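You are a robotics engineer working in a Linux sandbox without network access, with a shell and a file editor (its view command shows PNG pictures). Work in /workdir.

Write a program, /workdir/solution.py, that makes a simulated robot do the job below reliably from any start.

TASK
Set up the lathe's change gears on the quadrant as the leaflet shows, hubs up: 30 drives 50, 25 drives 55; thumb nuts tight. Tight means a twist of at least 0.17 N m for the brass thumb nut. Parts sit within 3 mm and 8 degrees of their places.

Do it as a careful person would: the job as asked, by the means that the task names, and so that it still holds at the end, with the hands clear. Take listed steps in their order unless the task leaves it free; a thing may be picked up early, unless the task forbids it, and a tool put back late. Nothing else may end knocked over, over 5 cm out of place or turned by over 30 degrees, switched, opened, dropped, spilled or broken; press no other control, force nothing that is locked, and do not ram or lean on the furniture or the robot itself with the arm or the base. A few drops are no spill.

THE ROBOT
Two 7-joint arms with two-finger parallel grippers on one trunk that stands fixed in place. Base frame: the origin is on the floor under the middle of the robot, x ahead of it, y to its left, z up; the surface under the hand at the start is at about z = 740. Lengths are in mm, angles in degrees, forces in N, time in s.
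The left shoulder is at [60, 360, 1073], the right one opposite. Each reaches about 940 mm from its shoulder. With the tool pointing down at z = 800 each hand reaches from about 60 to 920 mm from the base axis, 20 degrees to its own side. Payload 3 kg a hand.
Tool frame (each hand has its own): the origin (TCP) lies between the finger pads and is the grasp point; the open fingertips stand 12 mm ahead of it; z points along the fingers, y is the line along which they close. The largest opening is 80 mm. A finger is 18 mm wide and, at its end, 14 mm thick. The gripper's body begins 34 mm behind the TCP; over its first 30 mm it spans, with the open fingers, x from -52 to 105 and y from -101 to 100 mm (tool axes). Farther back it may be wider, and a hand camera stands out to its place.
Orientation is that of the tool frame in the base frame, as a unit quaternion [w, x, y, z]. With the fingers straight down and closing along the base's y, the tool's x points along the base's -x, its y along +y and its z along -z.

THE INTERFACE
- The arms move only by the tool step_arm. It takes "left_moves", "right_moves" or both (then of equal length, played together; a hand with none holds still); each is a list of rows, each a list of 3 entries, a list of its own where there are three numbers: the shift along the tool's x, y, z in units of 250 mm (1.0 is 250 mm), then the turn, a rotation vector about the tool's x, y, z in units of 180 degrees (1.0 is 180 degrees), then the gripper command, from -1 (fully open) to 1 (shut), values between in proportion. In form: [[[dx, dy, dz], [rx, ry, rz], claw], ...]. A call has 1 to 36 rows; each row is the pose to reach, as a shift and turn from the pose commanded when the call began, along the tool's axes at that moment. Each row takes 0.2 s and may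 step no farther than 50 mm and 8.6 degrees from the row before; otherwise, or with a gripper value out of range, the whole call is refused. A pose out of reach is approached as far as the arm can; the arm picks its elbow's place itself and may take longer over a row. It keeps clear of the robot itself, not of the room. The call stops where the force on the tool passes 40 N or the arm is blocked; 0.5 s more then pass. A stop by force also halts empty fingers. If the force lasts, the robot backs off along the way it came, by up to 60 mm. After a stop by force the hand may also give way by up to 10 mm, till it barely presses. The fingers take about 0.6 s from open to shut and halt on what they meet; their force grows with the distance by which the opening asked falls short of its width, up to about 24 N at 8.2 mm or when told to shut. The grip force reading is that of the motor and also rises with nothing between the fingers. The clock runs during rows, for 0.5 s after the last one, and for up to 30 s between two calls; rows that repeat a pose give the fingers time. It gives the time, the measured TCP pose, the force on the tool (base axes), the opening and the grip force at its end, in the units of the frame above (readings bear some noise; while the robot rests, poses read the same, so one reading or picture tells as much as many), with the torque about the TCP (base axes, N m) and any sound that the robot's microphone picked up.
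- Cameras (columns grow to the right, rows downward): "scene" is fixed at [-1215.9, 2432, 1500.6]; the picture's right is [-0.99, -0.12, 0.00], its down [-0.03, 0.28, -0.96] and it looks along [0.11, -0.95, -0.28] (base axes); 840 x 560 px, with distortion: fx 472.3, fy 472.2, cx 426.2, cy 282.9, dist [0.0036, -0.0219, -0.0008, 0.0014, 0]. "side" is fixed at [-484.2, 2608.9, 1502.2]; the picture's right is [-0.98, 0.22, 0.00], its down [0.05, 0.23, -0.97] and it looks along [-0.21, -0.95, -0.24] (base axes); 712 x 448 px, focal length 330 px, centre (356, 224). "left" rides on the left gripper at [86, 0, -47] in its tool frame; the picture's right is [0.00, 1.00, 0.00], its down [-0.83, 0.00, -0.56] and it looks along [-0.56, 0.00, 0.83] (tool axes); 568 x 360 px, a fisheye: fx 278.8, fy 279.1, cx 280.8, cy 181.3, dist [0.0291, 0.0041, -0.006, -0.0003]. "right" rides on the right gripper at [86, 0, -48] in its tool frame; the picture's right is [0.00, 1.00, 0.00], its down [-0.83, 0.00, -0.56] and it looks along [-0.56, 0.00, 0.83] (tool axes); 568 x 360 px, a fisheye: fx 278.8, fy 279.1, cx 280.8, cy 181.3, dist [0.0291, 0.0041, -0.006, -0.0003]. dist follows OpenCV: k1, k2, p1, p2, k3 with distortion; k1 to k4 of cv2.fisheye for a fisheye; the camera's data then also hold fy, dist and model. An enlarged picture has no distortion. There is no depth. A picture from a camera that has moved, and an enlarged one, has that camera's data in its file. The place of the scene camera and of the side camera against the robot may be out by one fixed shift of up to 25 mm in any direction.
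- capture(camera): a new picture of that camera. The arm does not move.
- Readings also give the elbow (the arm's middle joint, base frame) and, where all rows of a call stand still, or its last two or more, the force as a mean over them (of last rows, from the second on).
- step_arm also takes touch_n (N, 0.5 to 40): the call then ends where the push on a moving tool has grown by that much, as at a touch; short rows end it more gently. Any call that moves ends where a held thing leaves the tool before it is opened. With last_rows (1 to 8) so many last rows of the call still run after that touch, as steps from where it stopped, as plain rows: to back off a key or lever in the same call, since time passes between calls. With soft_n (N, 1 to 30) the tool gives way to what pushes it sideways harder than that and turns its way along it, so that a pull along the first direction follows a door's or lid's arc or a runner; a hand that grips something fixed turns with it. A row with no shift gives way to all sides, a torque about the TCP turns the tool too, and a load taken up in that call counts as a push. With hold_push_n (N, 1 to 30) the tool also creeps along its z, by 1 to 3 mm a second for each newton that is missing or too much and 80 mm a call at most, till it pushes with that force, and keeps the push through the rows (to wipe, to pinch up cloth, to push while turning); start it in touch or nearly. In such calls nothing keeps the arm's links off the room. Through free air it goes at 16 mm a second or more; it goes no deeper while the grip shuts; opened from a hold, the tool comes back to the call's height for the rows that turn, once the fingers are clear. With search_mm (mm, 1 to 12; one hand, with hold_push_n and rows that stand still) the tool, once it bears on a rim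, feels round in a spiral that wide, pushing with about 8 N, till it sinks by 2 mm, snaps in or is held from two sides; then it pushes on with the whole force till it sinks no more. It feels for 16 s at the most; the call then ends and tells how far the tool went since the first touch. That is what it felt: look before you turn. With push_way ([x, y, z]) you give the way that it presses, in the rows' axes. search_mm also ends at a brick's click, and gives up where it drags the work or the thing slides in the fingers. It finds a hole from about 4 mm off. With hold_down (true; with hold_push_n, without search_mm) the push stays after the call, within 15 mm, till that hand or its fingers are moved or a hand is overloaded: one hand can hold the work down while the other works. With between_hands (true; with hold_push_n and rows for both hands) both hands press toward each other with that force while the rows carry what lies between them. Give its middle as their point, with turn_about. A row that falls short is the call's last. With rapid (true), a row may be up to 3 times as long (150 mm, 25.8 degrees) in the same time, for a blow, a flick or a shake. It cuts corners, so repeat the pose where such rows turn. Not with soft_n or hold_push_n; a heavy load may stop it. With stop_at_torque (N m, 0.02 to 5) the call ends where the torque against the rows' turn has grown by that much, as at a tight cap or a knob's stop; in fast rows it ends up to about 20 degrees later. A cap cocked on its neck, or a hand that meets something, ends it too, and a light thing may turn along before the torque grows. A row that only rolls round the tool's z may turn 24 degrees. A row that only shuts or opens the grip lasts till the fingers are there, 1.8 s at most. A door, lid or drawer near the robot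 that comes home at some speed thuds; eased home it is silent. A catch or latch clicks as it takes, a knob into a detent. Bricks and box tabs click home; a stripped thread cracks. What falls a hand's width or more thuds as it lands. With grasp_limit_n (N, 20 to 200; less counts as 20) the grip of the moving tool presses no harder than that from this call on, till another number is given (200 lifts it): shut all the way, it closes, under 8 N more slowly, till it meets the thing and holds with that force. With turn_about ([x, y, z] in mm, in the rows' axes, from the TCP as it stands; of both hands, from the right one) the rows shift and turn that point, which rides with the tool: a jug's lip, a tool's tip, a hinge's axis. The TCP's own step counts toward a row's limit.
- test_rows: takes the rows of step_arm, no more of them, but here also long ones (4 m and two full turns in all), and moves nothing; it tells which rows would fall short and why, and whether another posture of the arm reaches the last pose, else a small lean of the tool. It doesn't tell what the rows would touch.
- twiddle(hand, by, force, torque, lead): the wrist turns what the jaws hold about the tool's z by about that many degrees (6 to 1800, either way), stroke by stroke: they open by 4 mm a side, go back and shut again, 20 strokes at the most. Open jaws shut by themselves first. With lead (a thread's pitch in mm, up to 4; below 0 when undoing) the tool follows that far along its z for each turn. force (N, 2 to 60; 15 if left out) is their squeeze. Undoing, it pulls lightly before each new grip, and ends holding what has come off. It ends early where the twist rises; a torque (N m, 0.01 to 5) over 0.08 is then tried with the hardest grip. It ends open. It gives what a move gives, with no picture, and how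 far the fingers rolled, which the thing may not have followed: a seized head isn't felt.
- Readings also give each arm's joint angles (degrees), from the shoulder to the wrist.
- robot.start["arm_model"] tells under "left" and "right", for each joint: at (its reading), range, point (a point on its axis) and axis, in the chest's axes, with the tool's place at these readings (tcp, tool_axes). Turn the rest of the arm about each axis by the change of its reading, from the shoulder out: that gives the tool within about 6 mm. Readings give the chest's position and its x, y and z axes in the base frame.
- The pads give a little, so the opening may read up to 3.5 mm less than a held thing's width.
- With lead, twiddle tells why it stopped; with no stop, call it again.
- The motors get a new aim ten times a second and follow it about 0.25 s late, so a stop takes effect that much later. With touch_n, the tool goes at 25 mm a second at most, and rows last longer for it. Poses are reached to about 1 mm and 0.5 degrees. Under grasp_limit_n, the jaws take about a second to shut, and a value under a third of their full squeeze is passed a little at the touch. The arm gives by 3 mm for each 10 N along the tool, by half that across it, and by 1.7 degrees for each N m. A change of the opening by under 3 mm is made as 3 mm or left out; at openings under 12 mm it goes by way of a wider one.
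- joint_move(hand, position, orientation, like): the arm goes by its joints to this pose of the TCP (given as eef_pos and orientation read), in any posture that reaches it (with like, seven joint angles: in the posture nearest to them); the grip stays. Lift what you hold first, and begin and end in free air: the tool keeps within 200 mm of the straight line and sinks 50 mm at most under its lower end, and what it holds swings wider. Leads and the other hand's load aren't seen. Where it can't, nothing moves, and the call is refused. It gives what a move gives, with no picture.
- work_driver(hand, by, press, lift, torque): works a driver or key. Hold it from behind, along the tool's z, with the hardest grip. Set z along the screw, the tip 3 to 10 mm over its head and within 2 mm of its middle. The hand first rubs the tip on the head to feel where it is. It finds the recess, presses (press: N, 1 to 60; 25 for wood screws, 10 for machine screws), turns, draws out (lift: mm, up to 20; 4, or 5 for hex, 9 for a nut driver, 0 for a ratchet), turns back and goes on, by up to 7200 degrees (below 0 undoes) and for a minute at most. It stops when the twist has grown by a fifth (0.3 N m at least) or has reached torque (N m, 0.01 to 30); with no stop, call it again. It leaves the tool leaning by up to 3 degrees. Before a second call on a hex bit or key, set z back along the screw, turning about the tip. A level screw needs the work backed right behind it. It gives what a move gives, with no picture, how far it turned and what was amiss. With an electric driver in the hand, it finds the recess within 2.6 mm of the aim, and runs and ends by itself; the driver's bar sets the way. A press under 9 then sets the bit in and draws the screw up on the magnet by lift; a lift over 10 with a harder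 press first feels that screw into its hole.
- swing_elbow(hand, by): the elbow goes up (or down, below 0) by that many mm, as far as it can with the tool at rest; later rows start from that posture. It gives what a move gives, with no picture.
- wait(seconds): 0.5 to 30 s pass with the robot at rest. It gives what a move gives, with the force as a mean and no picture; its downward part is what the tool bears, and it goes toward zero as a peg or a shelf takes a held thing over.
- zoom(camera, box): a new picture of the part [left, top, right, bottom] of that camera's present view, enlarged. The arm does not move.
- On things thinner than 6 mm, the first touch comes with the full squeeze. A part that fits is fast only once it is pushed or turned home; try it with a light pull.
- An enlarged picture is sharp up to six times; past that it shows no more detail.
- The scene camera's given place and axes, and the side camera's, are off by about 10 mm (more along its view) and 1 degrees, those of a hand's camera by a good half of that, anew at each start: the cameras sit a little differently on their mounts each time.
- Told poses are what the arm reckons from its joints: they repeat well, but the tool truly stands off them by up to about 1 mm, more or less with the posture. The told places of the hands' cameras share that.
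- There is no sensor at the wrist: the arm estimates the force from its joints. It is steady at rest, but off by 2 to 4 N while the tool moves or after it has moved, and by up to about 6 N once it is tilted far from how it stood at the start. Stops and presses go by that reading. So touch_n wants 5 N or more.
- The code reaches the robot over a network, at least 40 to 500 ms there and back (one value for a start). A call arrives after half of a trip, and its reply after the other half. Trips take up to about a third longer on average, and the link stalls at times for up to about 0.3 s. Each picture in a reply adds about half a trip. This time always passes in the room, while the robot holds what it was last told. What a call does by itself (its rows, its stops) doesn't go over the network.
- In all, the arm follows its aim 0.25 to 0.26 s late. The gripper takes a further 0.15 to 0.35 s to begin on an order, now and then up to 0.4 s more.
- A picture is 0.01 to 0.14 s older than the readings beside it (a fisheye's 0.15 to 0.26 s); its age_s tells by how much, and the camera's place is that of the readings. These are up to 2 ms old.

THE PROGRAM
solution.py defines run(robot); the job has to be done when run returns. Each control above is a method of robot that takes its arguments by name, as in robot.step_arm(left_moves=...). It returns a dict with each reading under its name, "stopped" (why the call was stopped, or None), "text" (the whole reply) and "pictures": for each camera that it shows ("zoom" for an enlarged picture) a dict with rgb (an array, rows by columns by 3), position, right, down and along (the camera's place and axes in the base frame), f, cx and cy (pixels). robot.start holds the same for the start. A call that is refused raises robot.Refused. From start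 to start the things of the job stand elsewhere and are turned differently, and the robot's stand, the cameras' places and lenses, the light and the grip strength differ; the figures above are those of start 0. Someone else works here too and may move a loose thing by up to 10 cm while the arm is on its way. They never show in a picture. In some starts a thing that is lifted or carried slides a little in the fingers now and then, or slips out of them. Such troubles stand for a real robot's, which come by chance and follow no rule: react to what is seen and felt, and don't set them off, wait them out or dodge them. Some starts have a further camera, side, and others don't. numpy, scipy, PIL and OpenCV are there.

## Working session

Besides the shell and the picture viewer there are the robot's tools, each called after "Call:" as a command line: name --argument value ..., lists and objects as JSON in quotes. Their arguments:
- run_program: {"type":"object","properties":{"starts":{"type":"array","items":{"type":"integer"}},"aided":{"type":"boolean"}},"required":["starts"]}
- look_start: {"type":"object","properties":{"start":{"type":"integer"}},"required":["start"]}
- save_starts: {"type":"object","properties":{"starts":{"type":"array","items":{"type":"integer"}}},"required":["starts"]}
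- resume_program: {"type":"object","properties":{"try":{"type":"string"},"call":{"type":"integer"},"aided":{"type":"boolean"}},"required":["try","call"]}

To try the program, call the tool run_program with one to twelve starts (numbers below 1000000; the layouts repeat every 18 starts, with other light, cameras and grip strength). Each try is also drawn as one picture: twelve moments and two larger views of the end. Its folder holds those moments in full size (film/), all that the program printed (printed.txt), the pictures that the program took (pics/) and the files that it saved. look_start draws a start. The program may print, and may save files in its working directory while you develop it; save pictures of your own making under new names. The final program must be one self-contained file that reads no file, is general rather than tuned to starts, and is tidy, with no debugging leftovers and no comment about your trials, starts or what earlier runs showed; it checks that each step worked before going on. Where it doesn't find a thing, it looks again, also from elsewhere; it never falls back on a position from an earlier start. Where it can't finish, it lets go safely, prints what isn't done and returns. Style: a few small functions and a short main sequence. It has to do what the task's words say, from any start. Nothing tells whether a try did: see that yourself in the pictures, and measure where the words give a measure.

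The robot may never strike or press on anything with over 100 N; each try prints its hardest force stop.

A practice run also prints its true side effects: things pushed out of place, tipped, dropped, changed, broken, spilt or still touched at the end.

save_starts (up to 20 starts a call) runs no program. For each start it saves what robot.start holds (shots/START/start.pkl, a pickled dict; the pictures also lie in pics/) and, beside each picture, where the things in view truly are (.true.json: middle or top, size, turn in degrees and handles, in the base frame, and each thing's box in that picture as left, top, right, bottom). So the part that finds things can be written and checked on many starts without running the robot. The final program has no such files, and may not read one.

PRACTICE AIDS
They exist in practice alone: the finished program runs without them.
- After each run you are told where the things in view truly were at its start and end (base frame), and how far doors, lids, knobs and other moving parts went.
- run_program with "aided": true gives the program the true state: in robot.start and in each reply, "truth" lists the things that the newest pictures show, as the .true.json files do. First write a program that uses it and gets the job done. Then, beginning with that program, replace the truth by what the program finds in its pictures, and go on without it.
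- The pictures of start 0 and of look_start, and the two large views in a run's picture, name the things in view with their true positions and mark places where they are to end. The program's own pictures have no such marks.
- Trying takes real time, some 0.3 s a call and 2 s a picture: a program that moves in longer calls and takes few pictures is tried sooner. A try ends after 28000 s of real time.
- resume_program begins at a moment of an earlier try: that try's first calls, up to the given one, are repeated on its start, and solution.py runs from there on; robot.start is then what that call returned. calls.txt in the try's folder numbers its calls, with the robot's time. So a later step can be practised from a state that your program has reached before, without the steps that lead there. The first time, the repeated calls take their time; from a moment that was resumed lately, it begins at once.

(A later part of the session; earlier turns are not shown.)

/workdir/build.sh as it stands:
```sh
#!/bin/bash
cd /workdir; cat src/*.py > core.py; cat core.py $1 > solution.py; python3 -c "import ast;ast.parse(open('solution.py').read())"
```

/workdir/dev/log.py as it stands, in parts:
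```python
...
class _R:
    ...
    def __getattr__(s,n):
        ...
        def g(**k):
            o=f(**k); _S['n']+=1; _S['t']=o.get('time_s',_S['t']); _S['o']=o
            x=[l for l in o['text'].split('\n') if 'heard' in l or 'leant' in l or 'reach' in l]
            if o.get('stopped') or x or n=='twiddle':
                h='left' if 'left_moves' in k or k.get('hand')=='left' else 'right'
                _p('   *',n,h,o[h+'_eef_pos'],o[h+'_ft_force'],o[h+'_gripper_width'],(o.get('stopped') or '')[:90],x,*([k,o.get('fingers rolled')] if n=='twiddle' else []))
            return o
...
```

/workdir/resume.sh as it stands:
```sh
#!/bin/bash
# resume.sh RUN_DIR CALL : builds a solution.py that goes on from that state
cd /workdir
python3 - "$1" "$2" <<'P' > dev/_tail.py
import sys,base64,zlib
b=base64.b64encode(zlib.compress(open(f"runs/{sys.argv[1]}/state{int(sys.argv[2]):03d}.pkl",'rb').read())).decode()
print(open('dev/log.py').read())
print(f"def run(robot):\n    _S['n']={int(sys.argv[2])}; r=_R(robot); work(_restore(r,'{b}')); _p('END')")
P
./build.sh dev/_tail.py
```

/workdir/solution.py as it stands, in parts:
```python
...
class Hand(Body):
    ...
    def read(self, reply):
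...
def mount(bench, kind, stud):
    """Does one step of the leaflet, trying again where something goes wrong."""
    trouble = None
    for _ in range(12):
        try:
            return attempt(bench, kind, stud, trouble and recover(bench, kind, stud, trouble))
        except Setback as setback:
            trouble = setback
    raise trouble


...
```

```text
[335 1084s] picked left yaw -36 pitch 0 w 23.0 thumb nut [-0.59 -0.09  2.12] ax [-0.    0.01 -1.  ] ph 144.0
[336 1084s]   fit thumb nut [430.24  91.44 863.48] ax [0. 0. 1.] ph -0.0 0.9
[336 1084s] hold thumb nut [-0.57 -0.04  2.82] ax [ 0.  0. -1.] ph 144.0 w 23.0
[336 1084s] plan_place 0
[338 1089s] sight [ 0.31 -0.1   0.12] -0.34
[339 1089s]   fit thumb nut [682.93   9.64 862.14] ax [0. 0. 1.] ph 35.9 0.88
[339 1089s] hold thumb nut [-0.65 -0.05  2.86] ax [ 0.  0. -1.] ph 144.0 w 23.0
[341 1093s]    * step_arm left [681.6, 9.3, 842.2] [-0.3, 0.0, -0.1] 22.7 stopped in row 6 (left hand): the force on the tool changed by as much as was asked; the c []
[341 1093s] feel 2.8 [682.09   9.83 839.48] off [-0.49 -0.53  2.72] F [-0.3, 0.0, -0.1]
[342 1159s]    * twiddle left [682.5, 9.2, 838.8] [0.4, -0.4, 1.0] 36.7  [] {'hand': 'left', 'by': 1100, 'torque': 0.1, 'lead': 1.25} 1100.0
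[343 1225s]    * twiddle left [682.0, 9.4, 836.6] [1.0, 0.1, -0.6] 35.8  [] {'hand': 'left', 'by': 1100, 'torque': 0.1, 'lead': 1.25} 940.0
[344 1249s]    * twiddle left [681.7, 8.7, 836.1] [1.0, -0.1, 0.3] 35.8 the twist at the wrist rose to the torque asked for [] {'hand': 'left', 'by': 1100, 'torque': 0.1, 'lead': 1.25} 86.0
[345 1257s]    * twiddle left [681.2, 9.2, 836.2] [0.1, 1.0, -1.5] 35.8  [] {'hand': 'left', 'by': 60, 'torque': 0.27} 60.0
[355 1319s] wring [683.   10.1 833.1]
[356 1333s]    * twiddle left [682.4, 8.9, 833.1] [1.2, 1.9, 0.3] 35.8 the twist at the wrist rose to the torque asked for [] {'hand': 'left', 'by': 40, 'torque': 0.18} 21.0
[359 1338s]   fit thumb nut [682.18   9.78 831.55] ax [-0.01  0.    1.  ] ph -0.0 0.87
[359 1338s] INSPECT leadscrew thumb nut [-0.4  -0.03  1.25]
[360 1343s] END cpu 85

start 15: the program ran to its end; ended at 1959 s after 418 calls; force stops 0; side effects: none; picture: runs/033_start15/film.png
truly, at the start (base frame, mm): twenty five tooth gear middle [633.0, -128.0, 757.0], turned -157.0 degrees; thirty tooth gear middle [614.0, 344.0, 757.0], turned 102.0 degrees; fifty tooth gear middle [756.0, 353.0, 757.0], turned -37.0 degrees; fifty five tooth gear middle [758.0, -217.0, 757.0], turned -16.0 degrees; bronze spacer middle [722.0, -107.0, 757.0], turned 11.0 degrees; bronze spacer middle [543.0, 174.0, 757.0], turned -32.0 degrees; black stud washer middle [585.0, 260.0, 759.0], turned -90.0 degrees; black stud washer middle [585.0, 200.0, 759.0], turned -90.0 degrees; black stud washer middle [585.0, 140.0, 759.0], turned -90.0 degrees; brass thumb nut middle [547.0, -19.0, 755.0], turned -113.0 degrees; brass thumb nut middle [509.0, -71.0, 746.0], turned -41.0 degrees; brass thumb nut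 middle [550.0, 40.0, 755.0], turned 99.0 degrees; forty tooth gear middle [645.0, -195.0, 757.0], turned -90.0 degrees; gear quadrant middle [690.0, 55.0, 790.0], turned -90.0 degrees; gear kit board middle [670.0, 55.0, 751.0], turned -90.0 degrees; yellow duster middle [678.0, 525.0, 766.0], its own corners [[654.0, 479.0, 741.0], [568.0, 539.0, 744.0], [713.0, 518.0, 810.0], [729.0, 438.0, 747.0]], 19% lying open
truly, at the end (base frame, mm): twenty five tooth gear middle [703.0, 55.0, 806.0], turned -118.0 degrees; thirty tooth gear middle [682.0, 100.0, 789.0], turned 103.0 degrees; fifty tooth gear middle [703.0, 55.0, 789.0], turned -91.0 degrees; fifty five tooth gear middle [682.0, 9.0, 806.0], turned -22.0 degrees; bronze spacer middle [682.0, 100.0, 806.0], turned -110.0 degrees; black stud washer middle [703.0, 55.0, 817.0], turned -78.0 degrees; black stud washer middle [681.0, 9.0, 817.0], turned 4.0 degrees; black stud washer middle [682.0, 100.0, 817.0], turned -134.0 degrees; brass thumb nut middle [682.0, 9.0, 825.0], turned 144.0 degrees; brass thumb nut middle [682.0, 100.0, 825.0], turned -54.0 degrees; brass thumb nut middle [703.0, 55.0, 825.0], turned 99.0 degrees; forty tooth gear middle [645.0, -195.0, 757.0], turned -90.0 degrees; yellow duster middle [678.0, 525.0, 766.0], its own corners [[654.0, 479.0, 741.0], [568.0, 539.0, 744.0], [713.0, 518.0, 810.0], [729.0, 438.0, 747.0]], 19% lying open; polishing board middle [830.0, -195.0, 524.0], turned -90.0 degrees; gear leaflet middle [932.0, 27.0, 873.0], turned -91.0 degrees; gear quadrant middle [689.0, 55.0, 790.0], turned -90.0 degrees
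  90.   751.93] ax [-1.  0.  0.] ph 90.0
[368 1630s]   fit None 0.0
[370 1634s]   fit None 0.0
[370 1634s] INSPECT leadscrew thumb nut None
[372 1638s]   fit thumb nut [427.52  92.83 751.74] ax [-1.    0.01  0.01] ph -0.6 0.81
[375 1646s] feel 0.4 [427.52  92.83 757.09] off [0.18 0.27 0.21] F [0.9, 0.3, -0.5]
[377 1650s] picked left yaw 0 pitch -24 w 23.1 thumb nut [ 2.41 -0.27  5.01] ax [ 0.91  0.02 -0.42] ph 179.9
Trying again: the thumb nut has to be turned up.
[377 1650s] plan_place 0
[380 1659s] feel 0.7 [433.35  90.37 755.6 ] off [-0.45  0.23  0.5 ] F [0.5, 0.9, 1.5]
[382 1663s] aside 0 48 thumb nut [429.81  90.1  752.2 ] ax [0.   0.02 1.  ] ph 0.1
[384 1666s]   fit None 0.0
[386 1670s]   fit None 0.0
[386 1670s] INSPECT leadscrew thumb nut None
[388 1675s]   fit thumb nut [429.2   90.49 752.86] ax [0. 0. 1.] ph 0.0 0.85
[391 1682s] feel 0.6 [429.2   90.5  755.27] off [ 0.2  -0.5  -0.37] F [1.6, 0.7, -0.5]
[393 1686s] picked left yaw -36 pitch 0 w 23.1 thumb nut [0.45 0.27 2.05] ax [ 0.    0.01 -1.  ] ph 144.0
[394 1686s]   fit thumb nut [429.64  90.55 863.14] ax [ 0.01 -0.    1.  ] ph -0.0 0.88
[394 1686s] hold thumb nut [ 0.28 -0.03  2.96] ax [-0.  0. -1.] ph 144.0 w 23.1
[394 1686s] plan_place 0
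[396 1692s] sight [-0.44 -0.64  0.09] -0.0
[397 1692s]   fit thumb nut [682.75   9.17 863.1 ] ax [-0.01  0.    1.  ] ph 35.7 0.84
[397 1692s] hold thumb nut [ 0.36 -0.03  2.9 ] ax [ 0.  0. -1.] ph 144.0 w 23.1
[399 1697s] feel 2.8 [682.57   8.83 839.75] off [-0.07 -0.23  2.75] F [-1.0, 0.6, 4.0]
[400 1767s]    * twiddle left [682.2, 8.3, 838.9] [2.2, 0.7, 0.5] 36.2  [] {'hand': 'left', 'by': 1100, 'torque': 0.1, 'lead': 1.25} 1100.0
[401 1834s]    * twiddle left [682.2, 8.4, 836.0] [1.1, 0.5, -0.7] 36.7  [] {'hand': 'left', 'by': 1100, 'torque': 0.1, 'lead': 1.25} 940.0
[402 1857s]    * twiddle left [682.1, 8.4, 835.3] [1.5, -0.1, -1.3] 35.9 the twist at the wrist rose to the torque asked for [] {'hand': 'left', 'by': 1100, 'torque': 0.1, 'lead': 1.25} 111.0
[403 1873s]    * twiddle left [682.7, 8.2, 835.6] [1.2, 0.0, -0.4] 35.9  [] {'hand': 'left', 'by': 60, 'torque': 0.27} 60.0
[413 1936s] wring [682.6   9.5 834. ]
[414 1949s]    * twiddle left [682.4, 8.2, 833.9] [1.5, 0.4, -0.8] 36.7 the twist at the wrist rose to the torque asked for [] {'hand': 'left', 'by': 40, 'torque': 0.18} 18.0
[417 1954s]   fit thumb nut [682.06   8.94 831.71] ax [-0.01  0.01  1.  ] ph 0.0 0.85
[417 1954s] INSPECT leadscrew thumb nut [-0.5  -0.58  1.15]
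[418 1959s] END cpu 114

start 16: the program ran to its end; ended at 1382 s after 481 calls; force stops 0; side effects: none; picture: runs/033_start16/film.png
truly, at the start (base frame, mm): twenty five tooth gear middle [824.0, 141.0, 757.0], turned -71.0 degrees; thirty tooth gear middle [756.0, 190.0, 757.0], turned -90.0 degrees; fifty tooth gear middle [825.0, 294.0, 757.0], turned 123.0 degrees; fifty five tooth gear middle [832.0, -264.0, 757.0], turned 17.0 degrees; bronze spacer middle [705.0, 282.0, 757.0], turned 141.0 degrees; bronze spacer middle [559.0, 99.0, 748.0], turned -137.0 degrees; black stud washer middle [635.0, 210.0, 759.0], turned -90.0 degrees; black stud washer middle [635.0, 150.0, 759.0], turned -90.0 degrees; black stud washer middle [635.0, 90.0, 759.0], turned -90.0 degrees; brass thumb nut middle [542.0, -65.0, 746.0], turned -131.0 degrees; brass thumb nut middle [660.0, -152.0, 755.0], turned -136.0 degrees; brass thumb nut middle [557.0, 43.0, 746.0], turned -24.0 degrees; forty tooth gear middle [695.0, -245.0, 757.0], turned -90.0 degrees; gear quadrant middle [740.0, 5.0, 790.0], turned -90.0 degrees; gear kit board middle [720.0, 5.0, 751.0], turned -90.0 degrees
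truly, at the end (base frame, mm): twenty five tooth gear middle [754.0, 5.0, 806.0], turned -103.0 degrees; thirty tooth gear middle [733.0, 51.0, 789.0], turned -83.0 degrees; fifty tooth gear middle [754.0, 5.0, 789.0], turned 79.0 degrees; fifty five tooth gear middle [733.0, -40.0, 806.0], turned 16.0 degrees; bronze spacer middle [732.0, -40.0, 789.0], turned 148.0 degrees; bronze spacer middle [733.0, 51.0, 806.0], turned -125.0 degrees; black stud washer middle [733.0, -40.0, 817.0], turned -75.0 degrees; black stud washer middle [733.0, 51.0, 817.0], turned -76.0 degrees; black stud washer middle [754.0, 5.0, 817.0], turned -71.0 degrees; brass thumb nut middle [733.0, 51.0, 825.0], turned -172.0 degrees; brass thumb nut middle [754.0, 5.0, 825.0], turned -169.0 degrees; brass thumb nut middle [573.0, 42.0, 746.0], turned -48.0 degrees; forty tooth gear middle [695.0, -245.0, 757.0], turned -90.0 degrees; yellow duster middle [728.0, 475.0, 766.0], its own corners [[703.0, 430.0, 741.0], [618.0, 489.0, 744.0], [763.0, 468.0, 810.0], [779.0, 388.0, 747.0]], 19% lying open; gear quadrant middle [740.0, 5.0, 790.0], turned -90.0 degrees; gear kit board middle [720.0, 5.0, 751.0], turned -90.0 degrees
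29 -0.49  7.46] F [-2.3, -0.7, -0.6]
[443 1298s]    * step_arm right [574.4, 42.1, 761.3] [-1.3, -0.7, 1.2] 37.1 stopped in row 3 (right hand): the force on the tool changed by as much as was asked; the  []
[443 1298s] feel 7.5 [572.81  42.39 753.94] off [ 1.59 -0.29  7.36] F [-1.3, -0.7, 1.2]
Trying again: the fingers met something beside the thumb nut.
[447 1304s]   id [570.32  41.44 760.  ] thumb nut [572.57  42.3  752.43] ax [-0.02  0.01  1.  ] ph 0.0
[448 1304s]   id [694.82  35.44 760.  ] None
[449 1304s]   id [697.82  87.94 760.  ] None
[450 1304s]   id [628.82 198.94 760.  ] None
[451 1304s]   id [625.82 143.44 760.  ] None
[453 1319s]   fit None 0.0
[455 1323s]   fit None 0.0
[455 1323s] INSPECT leadscrew thumb nut None
[457 1330s]   fit thumb nut [572.76  42.25 751.37] ax [-0.   -0.02  1.  ] ph 0.0 0.92
[460 1336s]    * step_arm right [573.5, 41.8, 761.1] [-0.6, -0.9, 1.8] 37.4 stopped in row 7 (right hand): the force on the tool changed by as much as was asked; the  []
[460 1336s] feel 7.2 [572.76  42.2  753.94] off [ 0.74 -0.4   7.16] F [-0.6, -0.9, 1.8]
[461 1337s]    * step_arm right [574.0, 42.0, 761.1] [-1.2, 1.0, 0.4] 37.4 stopped in row 3 (right hand): the force on the tool changed by as much as was asked; the  []
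[461 1337s] feel 7.3 [572.76  42.2  753.94] off [ 1.24 -0.2   7.16] F [-1.2, 1.0, 0.4]
Trying again: the fingers met something beside the thumb nut.
[465 1344s]   id [570.26  41.25 760.  ] thumb nut [572.6   42.25 753.28] ax [-0.02  0.01  1.  ] ph 0.0
[466 1344s]   id [630.26 198.75 760.  ] None
[467 1344s]   id [697.76  87.75 760.  ] None
[468 1344s]   id [693.26  35.25 760.  ] None
[469 1344s]   id [627.26 141.75 760.  ] None
[471 1358s]   fit None 0.0
[473 1361s]   fit None 0.0
[473 1361s] INSPECT leadscrew thumb nut None
[475 1368s]   fit thumb nut [572.67  42.15 751.59] ax [-0.   -0.02  1.  ] ph 0.0 0.92
[478 1374s]    * step_arm right [573.6, 42.2, 761.0] [-1.1, -0.8, 1.6] 37.2 stopped in row 7 (right hand): the force on the tool changed by as much as was asked; the  []
[478 1374s] feel 6.9 [572.66  42.11 754.13] off [0.94 0.09 6.87] F [-1.1, -0.8, 1.6]
[479 1376s]    * step_arm right [573.9, 42.5, 761.0] [-1.1, 0.4, 0.0] 37.2 stopped in row 3 (right hand): the force on the tool changed by as much as was asked; the  []
[479 1376s] feel 7.0 [572.66  42.11 754.13] off [1.24 0.39 6.87] F [-1.1, 0.4, 0.0]
Stopped: the fingers met something beside the thumb nut. Not done: thumb nut on the leadscrew stud
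[481 1382s] END cpu 188

start 17: the program ran to its end; ended at 1233 s after 304 calls; force stops 0; side effects: none; picture: runs/033_start17/film.png
truly, at the start (base frame, mm): twenty five tooth gear middle [781.0, 1.0, 757.0], turned 156.0 degrees; thirty tooth gear middle [782.0, 248.0, 757.0], turned 155.0 degrees; fifty tooth gear middle [766.0, 345.0, 757.0], turned -77.0 degrees; fifty five tooth gear middle [740.0, -195.0, 757.0], turned -90.0 degrees; bronze spacer middle [625.0, 336.0, 757.0], turned 43.0 degrees; bronze spacer middle [627.0, 226.0, 757.0], turned -170.0 degrees; black stud washer middle [585.0, 260.0, 759.0], turned -90.0 degrees; black stud washer middle [585.0, 200.0, 759.0], turned -90.0 degrees; black stud washer middle [585.0, 140.0, 759.0], turned -90.0 degrees; brass thumb nut middle [591.0, 71.0, 755.0], turned -23.0 degrees; brass thumb nut middle [583.0, 9.0, 755.0], turned 29.0 degrees; brass thumb nut middle [525.0, -145.0, 751.0], turned -177.0 degrees; forty tooth gear middle [645.0, -195.0, 757.0], turned -90.0 degrees; gear quadrant middle [690.0, 55.0, 790.0], turned -90.0 degrees; gear kit board middle [670.0, 55.0, 751.0], turned -90.0 degrees; yellow duster middle [678.0, 525.0, 766.0], its own corners [[653.0, 480.0, 741.0], [568.0, 539.0, 744.0], [713.0, 518.0, 810.0], [729.0, 438.0, 747.0]], 19% lying open
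truly, at the end (base frame, mm): twenty five tooth gear middle [704.0, 55.0, 806.0], turned 132.0 degrees; thirty tooth gear middle [683.0, 101.0, 789.0], turned 163.0 degrees; fifty tooth gear middle [704.0, 55.0, 789.0], turned -127.0 degrees; fifty five tooth gear middle [682.0, 10.0, 806.0], turned -92.0 degrees; bronze spacer middle [684.0, 101.0, 806.0], turned 42.0 degrees; bronze spacer middle [682.0, 10.0, 789.0], turned -159.0 degrees; black stud washer middle [682.0, 10.0, 817.0], turned -85.0 degrees; black stud washer middle [704.0, 55.0, 817.0], turned -81.0 degrees; black stud washer middle [683.0, 101.0, 817.0], turned -139.0 degrees; brass thumb nut middle [683.0, 101.0, 825.0], turned -7.0 degrees; brass thumb nut middle [704.0, 55.0, 825.0], turned -18.0 degrees; brass thumb nut middle [682.0, 10.0, 825.0], turned 172.0 degrees; forty tooth gear middle [645.0, -195.0, 757.0], turned -90.0 degrees; yellow duster middle [678.0, 525.0, 766.0], its own corners [[653.0, 480.0, 741.0], [568.0, 539.0, 744.0], [713.0, 518.0, 810.0], [729.0, 438.0, 747.0]], 19% lying open; gear quadrant middle [690.0, 55.0, 790.0], turned -91.0 degrees
 0.1, 'lead': 1.25} 900.0
[259 860s]    * twiddle right [704.6, 56.3, 831.7] [0.7, -1.2, 1.0] 35.9 the twist at the wrist rose to the torque asked for [] {'hand': 'right', 'by': 1100, 'torque': 0.1, 'lead': 1.25} 262.0
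[260 868s]    * twiddle right [704.3, 55.3, 831.4] [-0.2, -1.3, -0.2] 35.9  [] {'hand': 'right', 'by': 60, 'torque': 0.27} 60.0
[269 922s] wring [704.2  55.4 833.2]
[270 934s]    * twiddle right [704.3, 55.3, 832.9] [0.2, -1.9, 1.1] 35.9 the twist at the wrist rose to the torque asked for [] {'hand': 'right', 'by': 40, 'torque': 0.18} 2.0
[273 938s]   fit thumb nut [704.29  55.42 831.07] ax [-0.01  0.    1.  ] ph 0.0 0.88
[273 938s] INSPECT middle thumb nut [ 0.28 -0.18  1.35]
[273 938s] == STEP thumb nut leadscrew
[275 942s]   fit thumb nut [ 521.68 -144.93  755.57] ax [-0.44  0.    0.9 ] ph 0.7 0.92
[278 948s] feel 0.6 [ 520.46 -144.93  758.04] off [ 0.04 -0.07  0.56] F [1.7, -1.9, 1.1]
[280 953s] picked right yaw 0 pitch -24 w 22.9 thumb nut [0.17 0.07 3.25] ax [ 0.04 -0.   -1.  ] ph 179.2
[281 953s]   fit thumb nut [ 522.52 -144.98  862.25] ax [-0.42 -0.    0.91] ph 0.6 0.88
[281 953s] hold thumb nut [0.   0.12 3.23] ax [ 0.01 -0.   -1.  ] ph 179.2 w 22.9
[281 953s] plan_place 0
[283 957s] sight [0.   0.14 0.23] -0.51
[284 957s]   fit thumb nut [682.48  10.19 861.79] ax [-0.01  0.    1.  ] ph 0.8 0.85
[284 957s] hold thumb nut [0.22 0.11 3.11] ax [ 0.01 -0.   -1.  ] ph 179.2 w 22.9
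[286 962s] feel 2.5 [682.8   10.16 839.26] off [-0.1  -0.26  2.44] F [0.0, -2.4, 2.4]
[287 1021s]    * twiddle right [682.7, 9.5, 838.3] [0.9, -2.2, -0.4] 36.6  [] {'hand': 'right', 'by': 1100, 'torque': 0.1, 'lead': 1.25} 800.0
[288 1090s]    * twiddle right [682.3, 10.0, 833.7] [0.4, -1.6, 1.2] 35.9  [] {'hand': 'right', 'by': 1100, 'torque': 0.1, 'lead': 1.25} 900.0
[289 1139s]    * twiddle right [682.0, 9.5, 831.9] [0.3, -2.1, 0.2] 35.9 the twist at the wrist rose to the torque asked for [] {'hand': 'right', 'by': 1100, 'torque': 0.1, 'lead': 1.25} 451.0
[290 1156s]    * twiddle right [682.0, 9.9, 831.9] [0.5, -0.6, 0.8] 35.9  [] {'hand': 'right', 'by': 60, 'torque': 0.27} 60.0
[299 1211s] wring [682.5   9.5 833.1]
[300 1224s]    * twiddle right [682.3, 9.6, 833.2] [-0.1, -0.8, 0.2] 37.0 the twist at the wrist rose to the torque asked for [] {'hand': 'right', 'by': 40, 'torque': 0.18} 22.0
[303 1229s]   fit thumb nut [682.46  10.18 830.83] ax [-0.01 -0.    1.  ] ph 0.0 0.86
[303 1229s] INSPECT leadscrew thumb nut [-0.34  0.1   1.11]
[304 1233s] END cpu 60
```

```bash
cd /workdir; python3 sum.py 033 | cut -c1-200 | awk '/start16/{c=1} /start17/{c=0} {if(c && n++>22) next; print}'
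```

```text
## runs/033_start10 L10
  ! 79 spacer leadscrew -> Trying again: the spacer is no longer where it lay.
  END 322 1224s END cpu 76
  picks l-16/-6 l-8 l-4 l-60 l-48 r12 l-16 l-20 l-8 l-28 l-16 r0
  rise 0.54 0.44 0.67 0.58 0.19 0.25 0.74 0.87 0.96 1.1 1.04 1.14
  twist .1-1100 .1-930 .1+125 .27-60 W .18+2 | .1-1100 .1-930 .1+88 .27-60 W .18+2 | .1-980 .1-900 .1+261 .27-60 W .18-40 .18+1 |
## runs/033_start11 L11
  END 305 1197s END cpu 60
  picks l-8 l-8 l0 l0 r24 r12 r44 l-16 l-12 r36 r56 l-20
  rise 0.54 0.91 0.76 0.53 0.67 0.42 1.03 0.78 0.89 1.03 1.16 1.22
  twist .1-970 .1-900 .1+261 .27-60 W .18+2 | .1-980 .1-890 .1+271 .27-60 W .18+1 | .1-1100 .1-940 .1+87 .27-60 W .18+1 |
## runs/033_start12 L12
  ! 131 25 tooth gear middle -> Trying again: the 25 tooth gear is not between the fingers.
  ! 299 thumb nut leadscrew -> Trying again: the thumb nut needs a better hold.
  END 341 1312s END cpu 71
  picks l-16 r48 l-12 l-8 r52 r4 l-32 r44 r40 r12 r20 r0/-24 l-36
  rise 0.74 0.61 0.43 0.73 0.49 0.27 0.69 1.47 0.91 1.34 1.31 1.28
  twist .1-980 .1-900 .1+261 .27-60 W .18+21 | .1-820 .1-900 .1+440 .27-60 W .18+17 | .1-1100 .1-940 .1+86 .27-60 W .18+0 |
## runs/033_start13 L13
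  ! 61 30 tooth gear spindle -> Trying again: the 30 tooth gear is not between the fingers.
  ! 297 thumb nut leadscrew -> Trying again: the thumb nut needs a better hold.
  * 307 * step_arm right [736.8, -298.3, 883.1] [-0.3, -0.9, 0.0] 36.5 stopped in row 13 (right hand): the arm was blocked (forearm on something outside); the co ['the right forearm leant on something
  ! 307 thumb nut leadscrew -> Trying again: the right hand met something on its way.
  * 308 * step_arm right [675.7, 8.2, 917.3] [-1.4, 0.1, -0.2] 36.5  ['the right forearm leant on something, up to 14 N']
  * 312 * step_arm right [737.6, -301.7, 883.3] [-0.6, -0.4, -0.5] 36.5 stopped in row 13 (right hand): the arm was blocked (forearm on something outside); the co ['the right forearm leant on somethin
  ! 312 thumb nut leadscrew -> Trying again: the right hand met something on its way.
  * 317 * step_arm right [742.6, -331.2, 880.8] [-1.6, -0.8, -0.3] 36.5 stopped in row 14 (right hand): the arm was blocked (forearm on something outside); the co ['the right forearm leant on somethin
  ! 317 thumb nut leadscrew -> Trying again: the right hand met something on its way.
  * 318 * step_arm right [674.6, 9.2, 916.9] [-0.6, -0.4, -0.7] 36.5  ['the right forearm leant on something, up to 11 N']
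  * 322 * step_arm right [745.0, -335.0, 880.2] [0.1, 0.0, 0.2] 36.5 stopped in row 14 (right hand): the arm was blocked (forearm on something outside); the co ['the right forearm leant on something, 
  ! 322 thumb nut leadscrew -> Trying again: the right hand met something on its way.
  * 323 * step_arm right [675.1, 8.7, 916.7] [0.4, -1.4, -1.3] 36.5  ['the right forearm leant on something, up to 13 N']
  * 327 * step_arm right [743.9, -338.8, 879.3] [-1.2, -1.5, -1.1] 36.5 stopped in row 14 (right hand): the arm was blocked (forearm on something outside); the co ['the right forearm leant on somethin
  ! 327 thumb nut leadscrew -> Trying again: the right hand met something on its way.
  * 328 * step_arm right [674.8, 8.6, 915.9] [-0.9, -0.2, 0.4] 36.5  ['the right forearm leant on something, up to 16 N']
  * 332 * step_arm right [746.7, -342.7, 879.0] [-1.7, -1.6, 0.0] 36.5 stopped in row 15 (right hand): the arm was blocked (forearm on something outside); the co ['the right forearm leant on something
  ! 332 thumb nut leadscrew -> Trying again: the right hand met something on its way.
  * 333 * step_arm right [674.6, 8.5, 916.4] [0.7, -1.6, 0.0] 36.5  ['the right forearm leant on something, up to 18 N']
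  * 337 * step_arm right [746.0, -345.0, 877.3] [-0.3, 0.0, -1.3] 36.5 stopped in row 15 (right hand): the arm was blocked (forearm on something outside); the co ['the right forearm leant on something
  ! 337 thumb nut leadscrew -> Trying again: the right hand met something on its way.
  END 374 1288s END cpu 75
  picks l-8 l-24 l0 l-16 r44 r12 r44 l-16 l-12 l-28 l-16 r0/-24 l-36
  rise 0.47 0.36 0.97 0.59 0.48 0.46 0.76 0.6 0.6 0.78 0.92 1.
  twist .1-1100 .1-940 .1+87 .27-60 W .18+2 | .1-1100 .1-940 .1+87 .27-60 W .18+2 | .1-960 .1-900 .1+261 .27-60 W .18+1 |
## runs/033_start14 L14
  * 101 * step_arm left [714.7, 183.3, 869.2] [-1.2, -0.3, -0.6] 0.0 stopped in row 10 (left hand): the held thing left the tool; the commanded pose is now the ['heard: thud']
  ! 101 50 tooth gear middle -> Trying again: the 50 tooth gear is not between the fingers.
  * 170 * step_arm right [752.8, -220.6, 824.7] [1.1, 1.7, 0.3] 0.0 stopped in row 4 (right hand): the held thing left the tool; the commanded pose is now the []
  ! 170 55 tooth gear leadscrew -> Trying again: the 55 tooth gear is not between the fingers.
  ! 318 thumb nut leadscrew -> Trying again: the thumb nut needs a better hold.
  END 360 1343s END cpu 85
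  picks l0 l-16 l-4 l-40 l-80 r24 r12 r44 l-16 l-12 r36 r24 r0/-24 l-36
  rise 0.74 0.33 0.21 0.6 0.59 0.62 1.01 1.17 1.39 1.62 1.16 1.25
  twist .1-970 .1-900 .1+260 .27-60 W .18+11 | .1-980 .1-890 .1+260 .27-60 W .18+27 | .1-1100 .1-940 .1+86 .27-60 W .18+21 |
## runs/033_start15 L15
  * 190 * step_arm left [676.2, 86.7, 863.6] [0.9, -0.2, -0.9] 0.0 stopped in row 10 (left hand): the held thing left the tool; the commanded pose is now the []
  ! 190 washer middle -> Trying again: the washer is not between the fingers.
  * 291 * step_arm right [546.0, -19.4, 864.2] [-0.5, 0.0, 0.8] 0.0 stopped in row 8 (right hand): the held thing left the tool; the commanded pose is now the []
  ! 291 thumb nut leadscrew -> Trying again: the thumb nut is not between the fingers.
  ! 319 thumb nut leadscrew -> Trying again: the thumb nut does not bite on the leadscrew stud.
  * 331 * step_arm right [680.9, 8.5, 866.5] [1.1, -1.2, -0.1] 0.0 stopped in row 4 (right hand): the held thing left the tool; the commanded pose is now the []
  ! 331 thumb nut leadscrew -> Trying again: the thumb nut is not between the fingers.
  ! 350 thumb nut leadscrew -> Trying again: the thumb nut does not bite on the leadscrew stud.
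  ! 361 thumb nut leadscrew -> Trying again: the thumb nut has to be turned up.
  ! 377 thumb nut leadscrew -> Trying again: the thumb nut has to be turned up.
  END 418 1959s END cpu 114
  picks l0 r20 l0 r84 l-40 r12 r44 l-16 l-12 l-8 r12 l0 l-36 l-24/-24 l0/-24 l-36
  rise 0.36 0.87 0.5 0.5 0.56 0.56 1.21 0.72 0.79 1.38 0.99 1.15 1.42 0.78 1.15
  twist .1-970 .1-900 .1+261 .27+2 | .1-1100 .1-940 .1+87 .27+2 | .1-1100 .1-1100 .1-1100 .1-1080 | | .1-990 .1-1070 .1-1080 .1-1080 | .1-1100 .1-940 .1+111 .27-60 W .18+18 |
## runs/033_start16 L16
  * 282 * step_arm left [556.2, 42.7, 866.0] [-1.4, 1.8, -2.6] 0.0 stopped in row 9 (left hand): the held thing left the tool; the commanded pose is now the  ['heard: thud']
  ! 282 thumb nut leadscrew -> Trying again: the thumb nut is not between the fingers.
  f 298 thumb nut leadscrew feel 6.8 [572.77  42.08 754.53] off [1.13 0.52 6.67] F [-2.2, -0.4, -0.7]
  f 299 thumb nut leadscrew feel 6.7 [572.77  42.08 754.53] off [1.33 0.52 6.57] F [-3.0, 0.4, -0.5]
  ! 299 thumb nut leadscrew -> Trying again: the fingers met something beside the thumb nut.
  f 316 thumb nut leadscrew feel 6.9 [572.69  42.01 754.61] off [1.31 0.29 6.79] F [-0.8, 0.6, 0.7]
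  f 317 thumb nut leadscrew feel 6.8 [572.69  42.01 754.61] off [1.71 0.29 6.59] F [-1.6, 0.0, -1.3]
  ! 317 thumb nut leadscrew -> Trying again: the fingers met something beside the thumb nut.
  f 334 thumb nut leadscrew feel 7.0 [572.92  42.18 754.01] off [0.38 0.72 6.99] F [-0.7, -0.3, -0.2]
  f 335 thumb nut leadscrew feel 7.1 [572.92  42.18 754.01] off [0.88 1.02 6.99] F [-1.5, -2.3, 2.0]
  ! 335 thumb nut leadscrew -> Trying again: the fingers met something beside the thumb nut.
  f 352 thumb nut leadscrew feel 7.1 [572.67  42.46 754.  ] off [0.33 1.14 7.  ] F [-0.9, -1.0, 0.9]
  f 353 thumb nut leadscrew feel 7.2 [572.67  42.46 754.  ] off [0.63 1.04 7.1 ] F [-2.5, 0.8, -1.8]
  ! 353 thumb nut leadscrew -> Trying again: the fingers met something beside the thumb nut.
  f 370 thumb nut leadscrew feel 7.1 [572.69  42.35 754.05] off [0.91 0.25 7.05] F [-1.5, -0.3, 0.2]
  f 371 thumb nut leadscrew feel 7.2 [572.69  42.35 754.05] off [1.61 0.15 7.05] F [-0.9, -1.9, -0.9]
  ! 371 thumb nut leadscrew -> Trying again: the fingers met something beside the thumb nut.
  f 388 thumb nut leadscrew feel 7.0 [572.48  42.06 754.22] off [ 1.12 -0.56  6.88] F [-0.5, -1.8, -1.8]
  f 389 thumb nut leadscrew feel 7.1 [572.48  42.06 754.22] off [ 1.52 -0.36  6.88] F [-0.4, -0.4, -2.4]
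  ! 389 thumb nut leadscrew -> Trying again: the fingers met something beside the thumb nut.
  f 406 thumb nut leadscrew feel 6.8 [572.56  41.98 754.42] off [ 0.64 -0.08  6.78] F [-1.4, 0.9, -1.2]
  f 407 thumb nut leadscrew feel 6.9 [572.56  41.98 754.42] off [1.04 0.12 6.78] F [0.2, -1.7, -0.4]
## runs/033_start17 L17
  END 304 1233s END cpu 60
  picks l-8 l-12 l0 l0 r24/-6 r12 r44 l-16 l-12 l-28 r36 r0/-24
  rise 0.38 0.47 0.64 0.35 0.3 0.43 1.09 1.04 1.15 1.13 1.35 1.11
  twist .1-960 .1-900 .1+301 .27-60 W .18+18 | .1-970 .1-900 .1+262 .27-60 W .18+2 | .1-800 .1-900 .1+451 .27-60 W .18+22 |
```

```bash
cd /workdir && python3 - <<'P'
s=open('dev/log.py').read()
s=s.replace("            x=[l for l in","            if 'right_elbow' in o: open('elbow.txt','a').write(f\"{_S['n']} {n} {o['right_eef_pos']} {o['right_elbow']} {o['right_joint angles']} {o['left_eef_pos']} {o['left_elbow']} {o['left_joint angles']}\\n\")\n            x=[l for l in")
open('dev/log.py','w').write(s)
P
ls runs/033_start13/state* | tail -3; grep -E "^\[(29[0-9]|30[0-7]) " runs/033_start13/printed.txt | cut -c1-160; N=$(ls runs/033_start13/state* | tail -1 | sed 's/.*state0*//; s/.pkl//'); echo $N; ./resume.sh 033_start13 $N; sed -i 's/for _ in range(12):/for _ in range(2):/' solution.py
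```

```text
runs/033_start13/state226.pkl
runs/033_start13/state257.pkl
runs/033_start13/state288.pkl
[291 908s]   fit thumb nut [ 522.78 -153.88  755.46] ax [-0.49  0.    0.87] ph 2.2 0.93
[294 913s] feel 0.7 [ 521.2  -153.88  758.25] off [0.2  0.48 0.45] F [-3.5, -0.3, -1.8]
[296 917s] picked right yaw 0 pitch -24 w 22.5 thumb nut [ 0.06 -0.48  3.52] ax [ 0.09  0.   -1.  ] ph 178.5
[297 917s]   fit thumb nut [ 522.92 -154.36  863.2 ] ax [-0.48 -0.    0.88] ph 2.1 0.84
[297 917s] hold thumb nut [-0.53  0.04  3.53] ax [ 0.07  0.   -1.  ] ph 178.5 w 22.5
[297 917s] plan_place 0
[297 917s] plan_place 0
[300 926s] feel 0.7 [429.23  74.97 754.57] off [-0.53 -0.07  0.43] F [-2.3, -1.3, 1.0]
[302 930s] aside 0 4 thumb nut [429.49  75.   752.01] ax [-0.  0.  1.] ph 1.5
[304 933s]   fit None 0.0
[306 936s]   fit None 0.0
[306 936s] INSPECT leadscrew thumb nut None
[307 940s]    * step_arm right [736.8, -298.3, 883.1] [-0.3, -0.9, 0.0] 36.5 stopped in row 13 (right hand): the arm was blocked (forearm on something outside);
288
```

View /workdir/runs/033_start13/film.png

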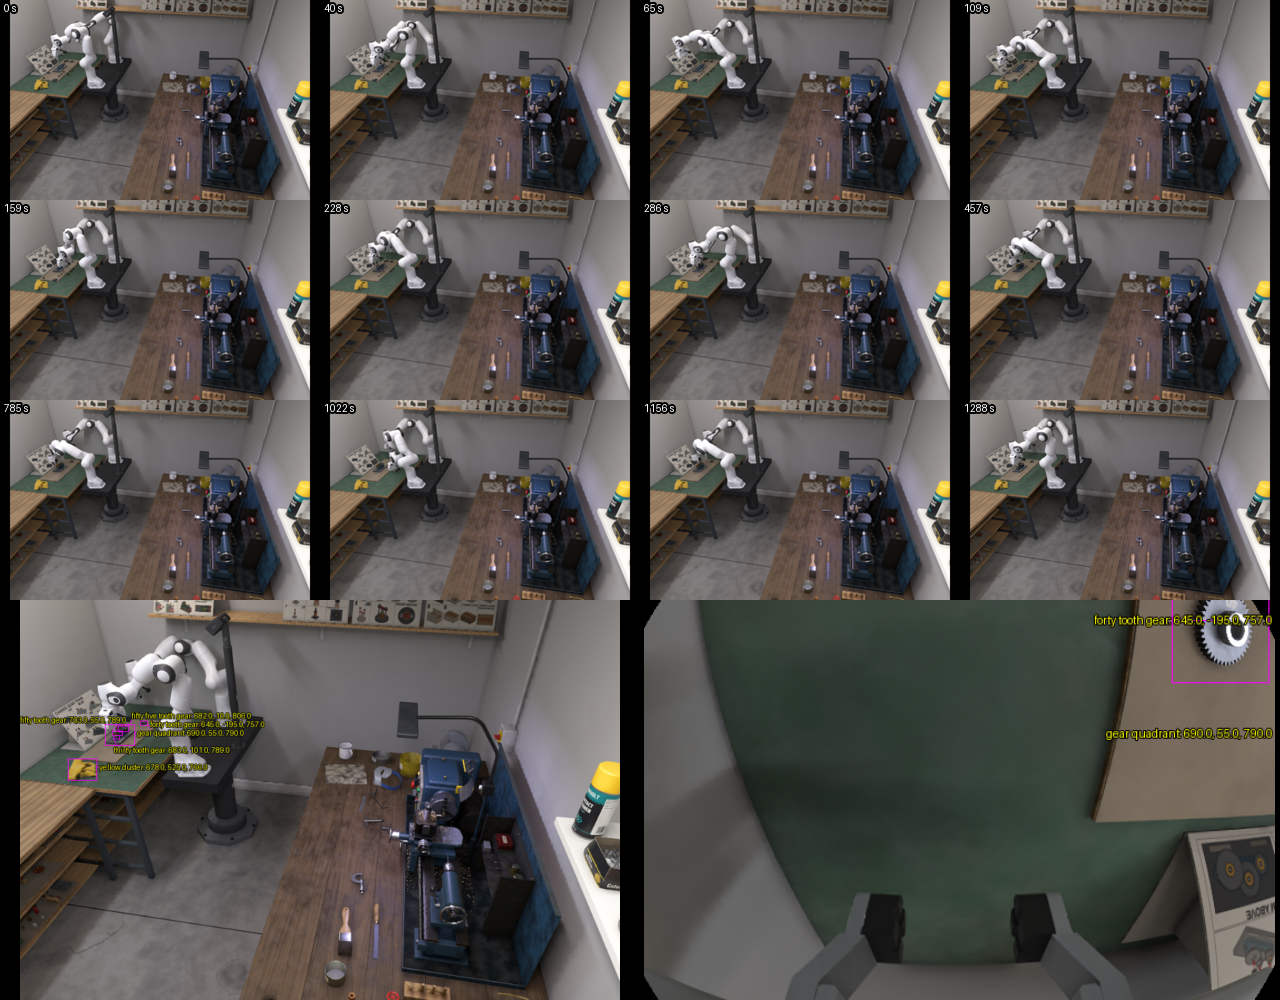

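```bash
cd /workdir; wc -l src/*.py; cat resume.sh build.sh
```

```text
  113 src/a_head.py
  334 src/b_vision.py
  176 src/c_hand.py
  188 src/d_bench.py
  261 src/e_job.py
 1072 total
#!/bin/bash
# resume.sh RUN_DIR CALL : builds a solution.py that goes on from that state
cd /workdir
python3 - "$1" "$2" <<'P' > dev/_tail.py
import sys,base64,zlib
b=base64.b64encode(zlib.compress(open(f"runs/{sys.argv[1]}/state{int(sys.argv[2]):03d}.pkl",'rb').read())).decode()
print(open('dev/log.py').read())
print(f"def run(robot):\n    _S['n']={int(sys.argv[2])}; r=_R(robot); work(_restore(r,'{b}')); _p('END')")
P
./build.sh dev/_tail.py
#!/bin/bash
cd /workdir; cat src/*.py > core.py; cat core.py $1 > solution.py; python3 -c "import ast;ast.parse(open('solution.py').read())"
```

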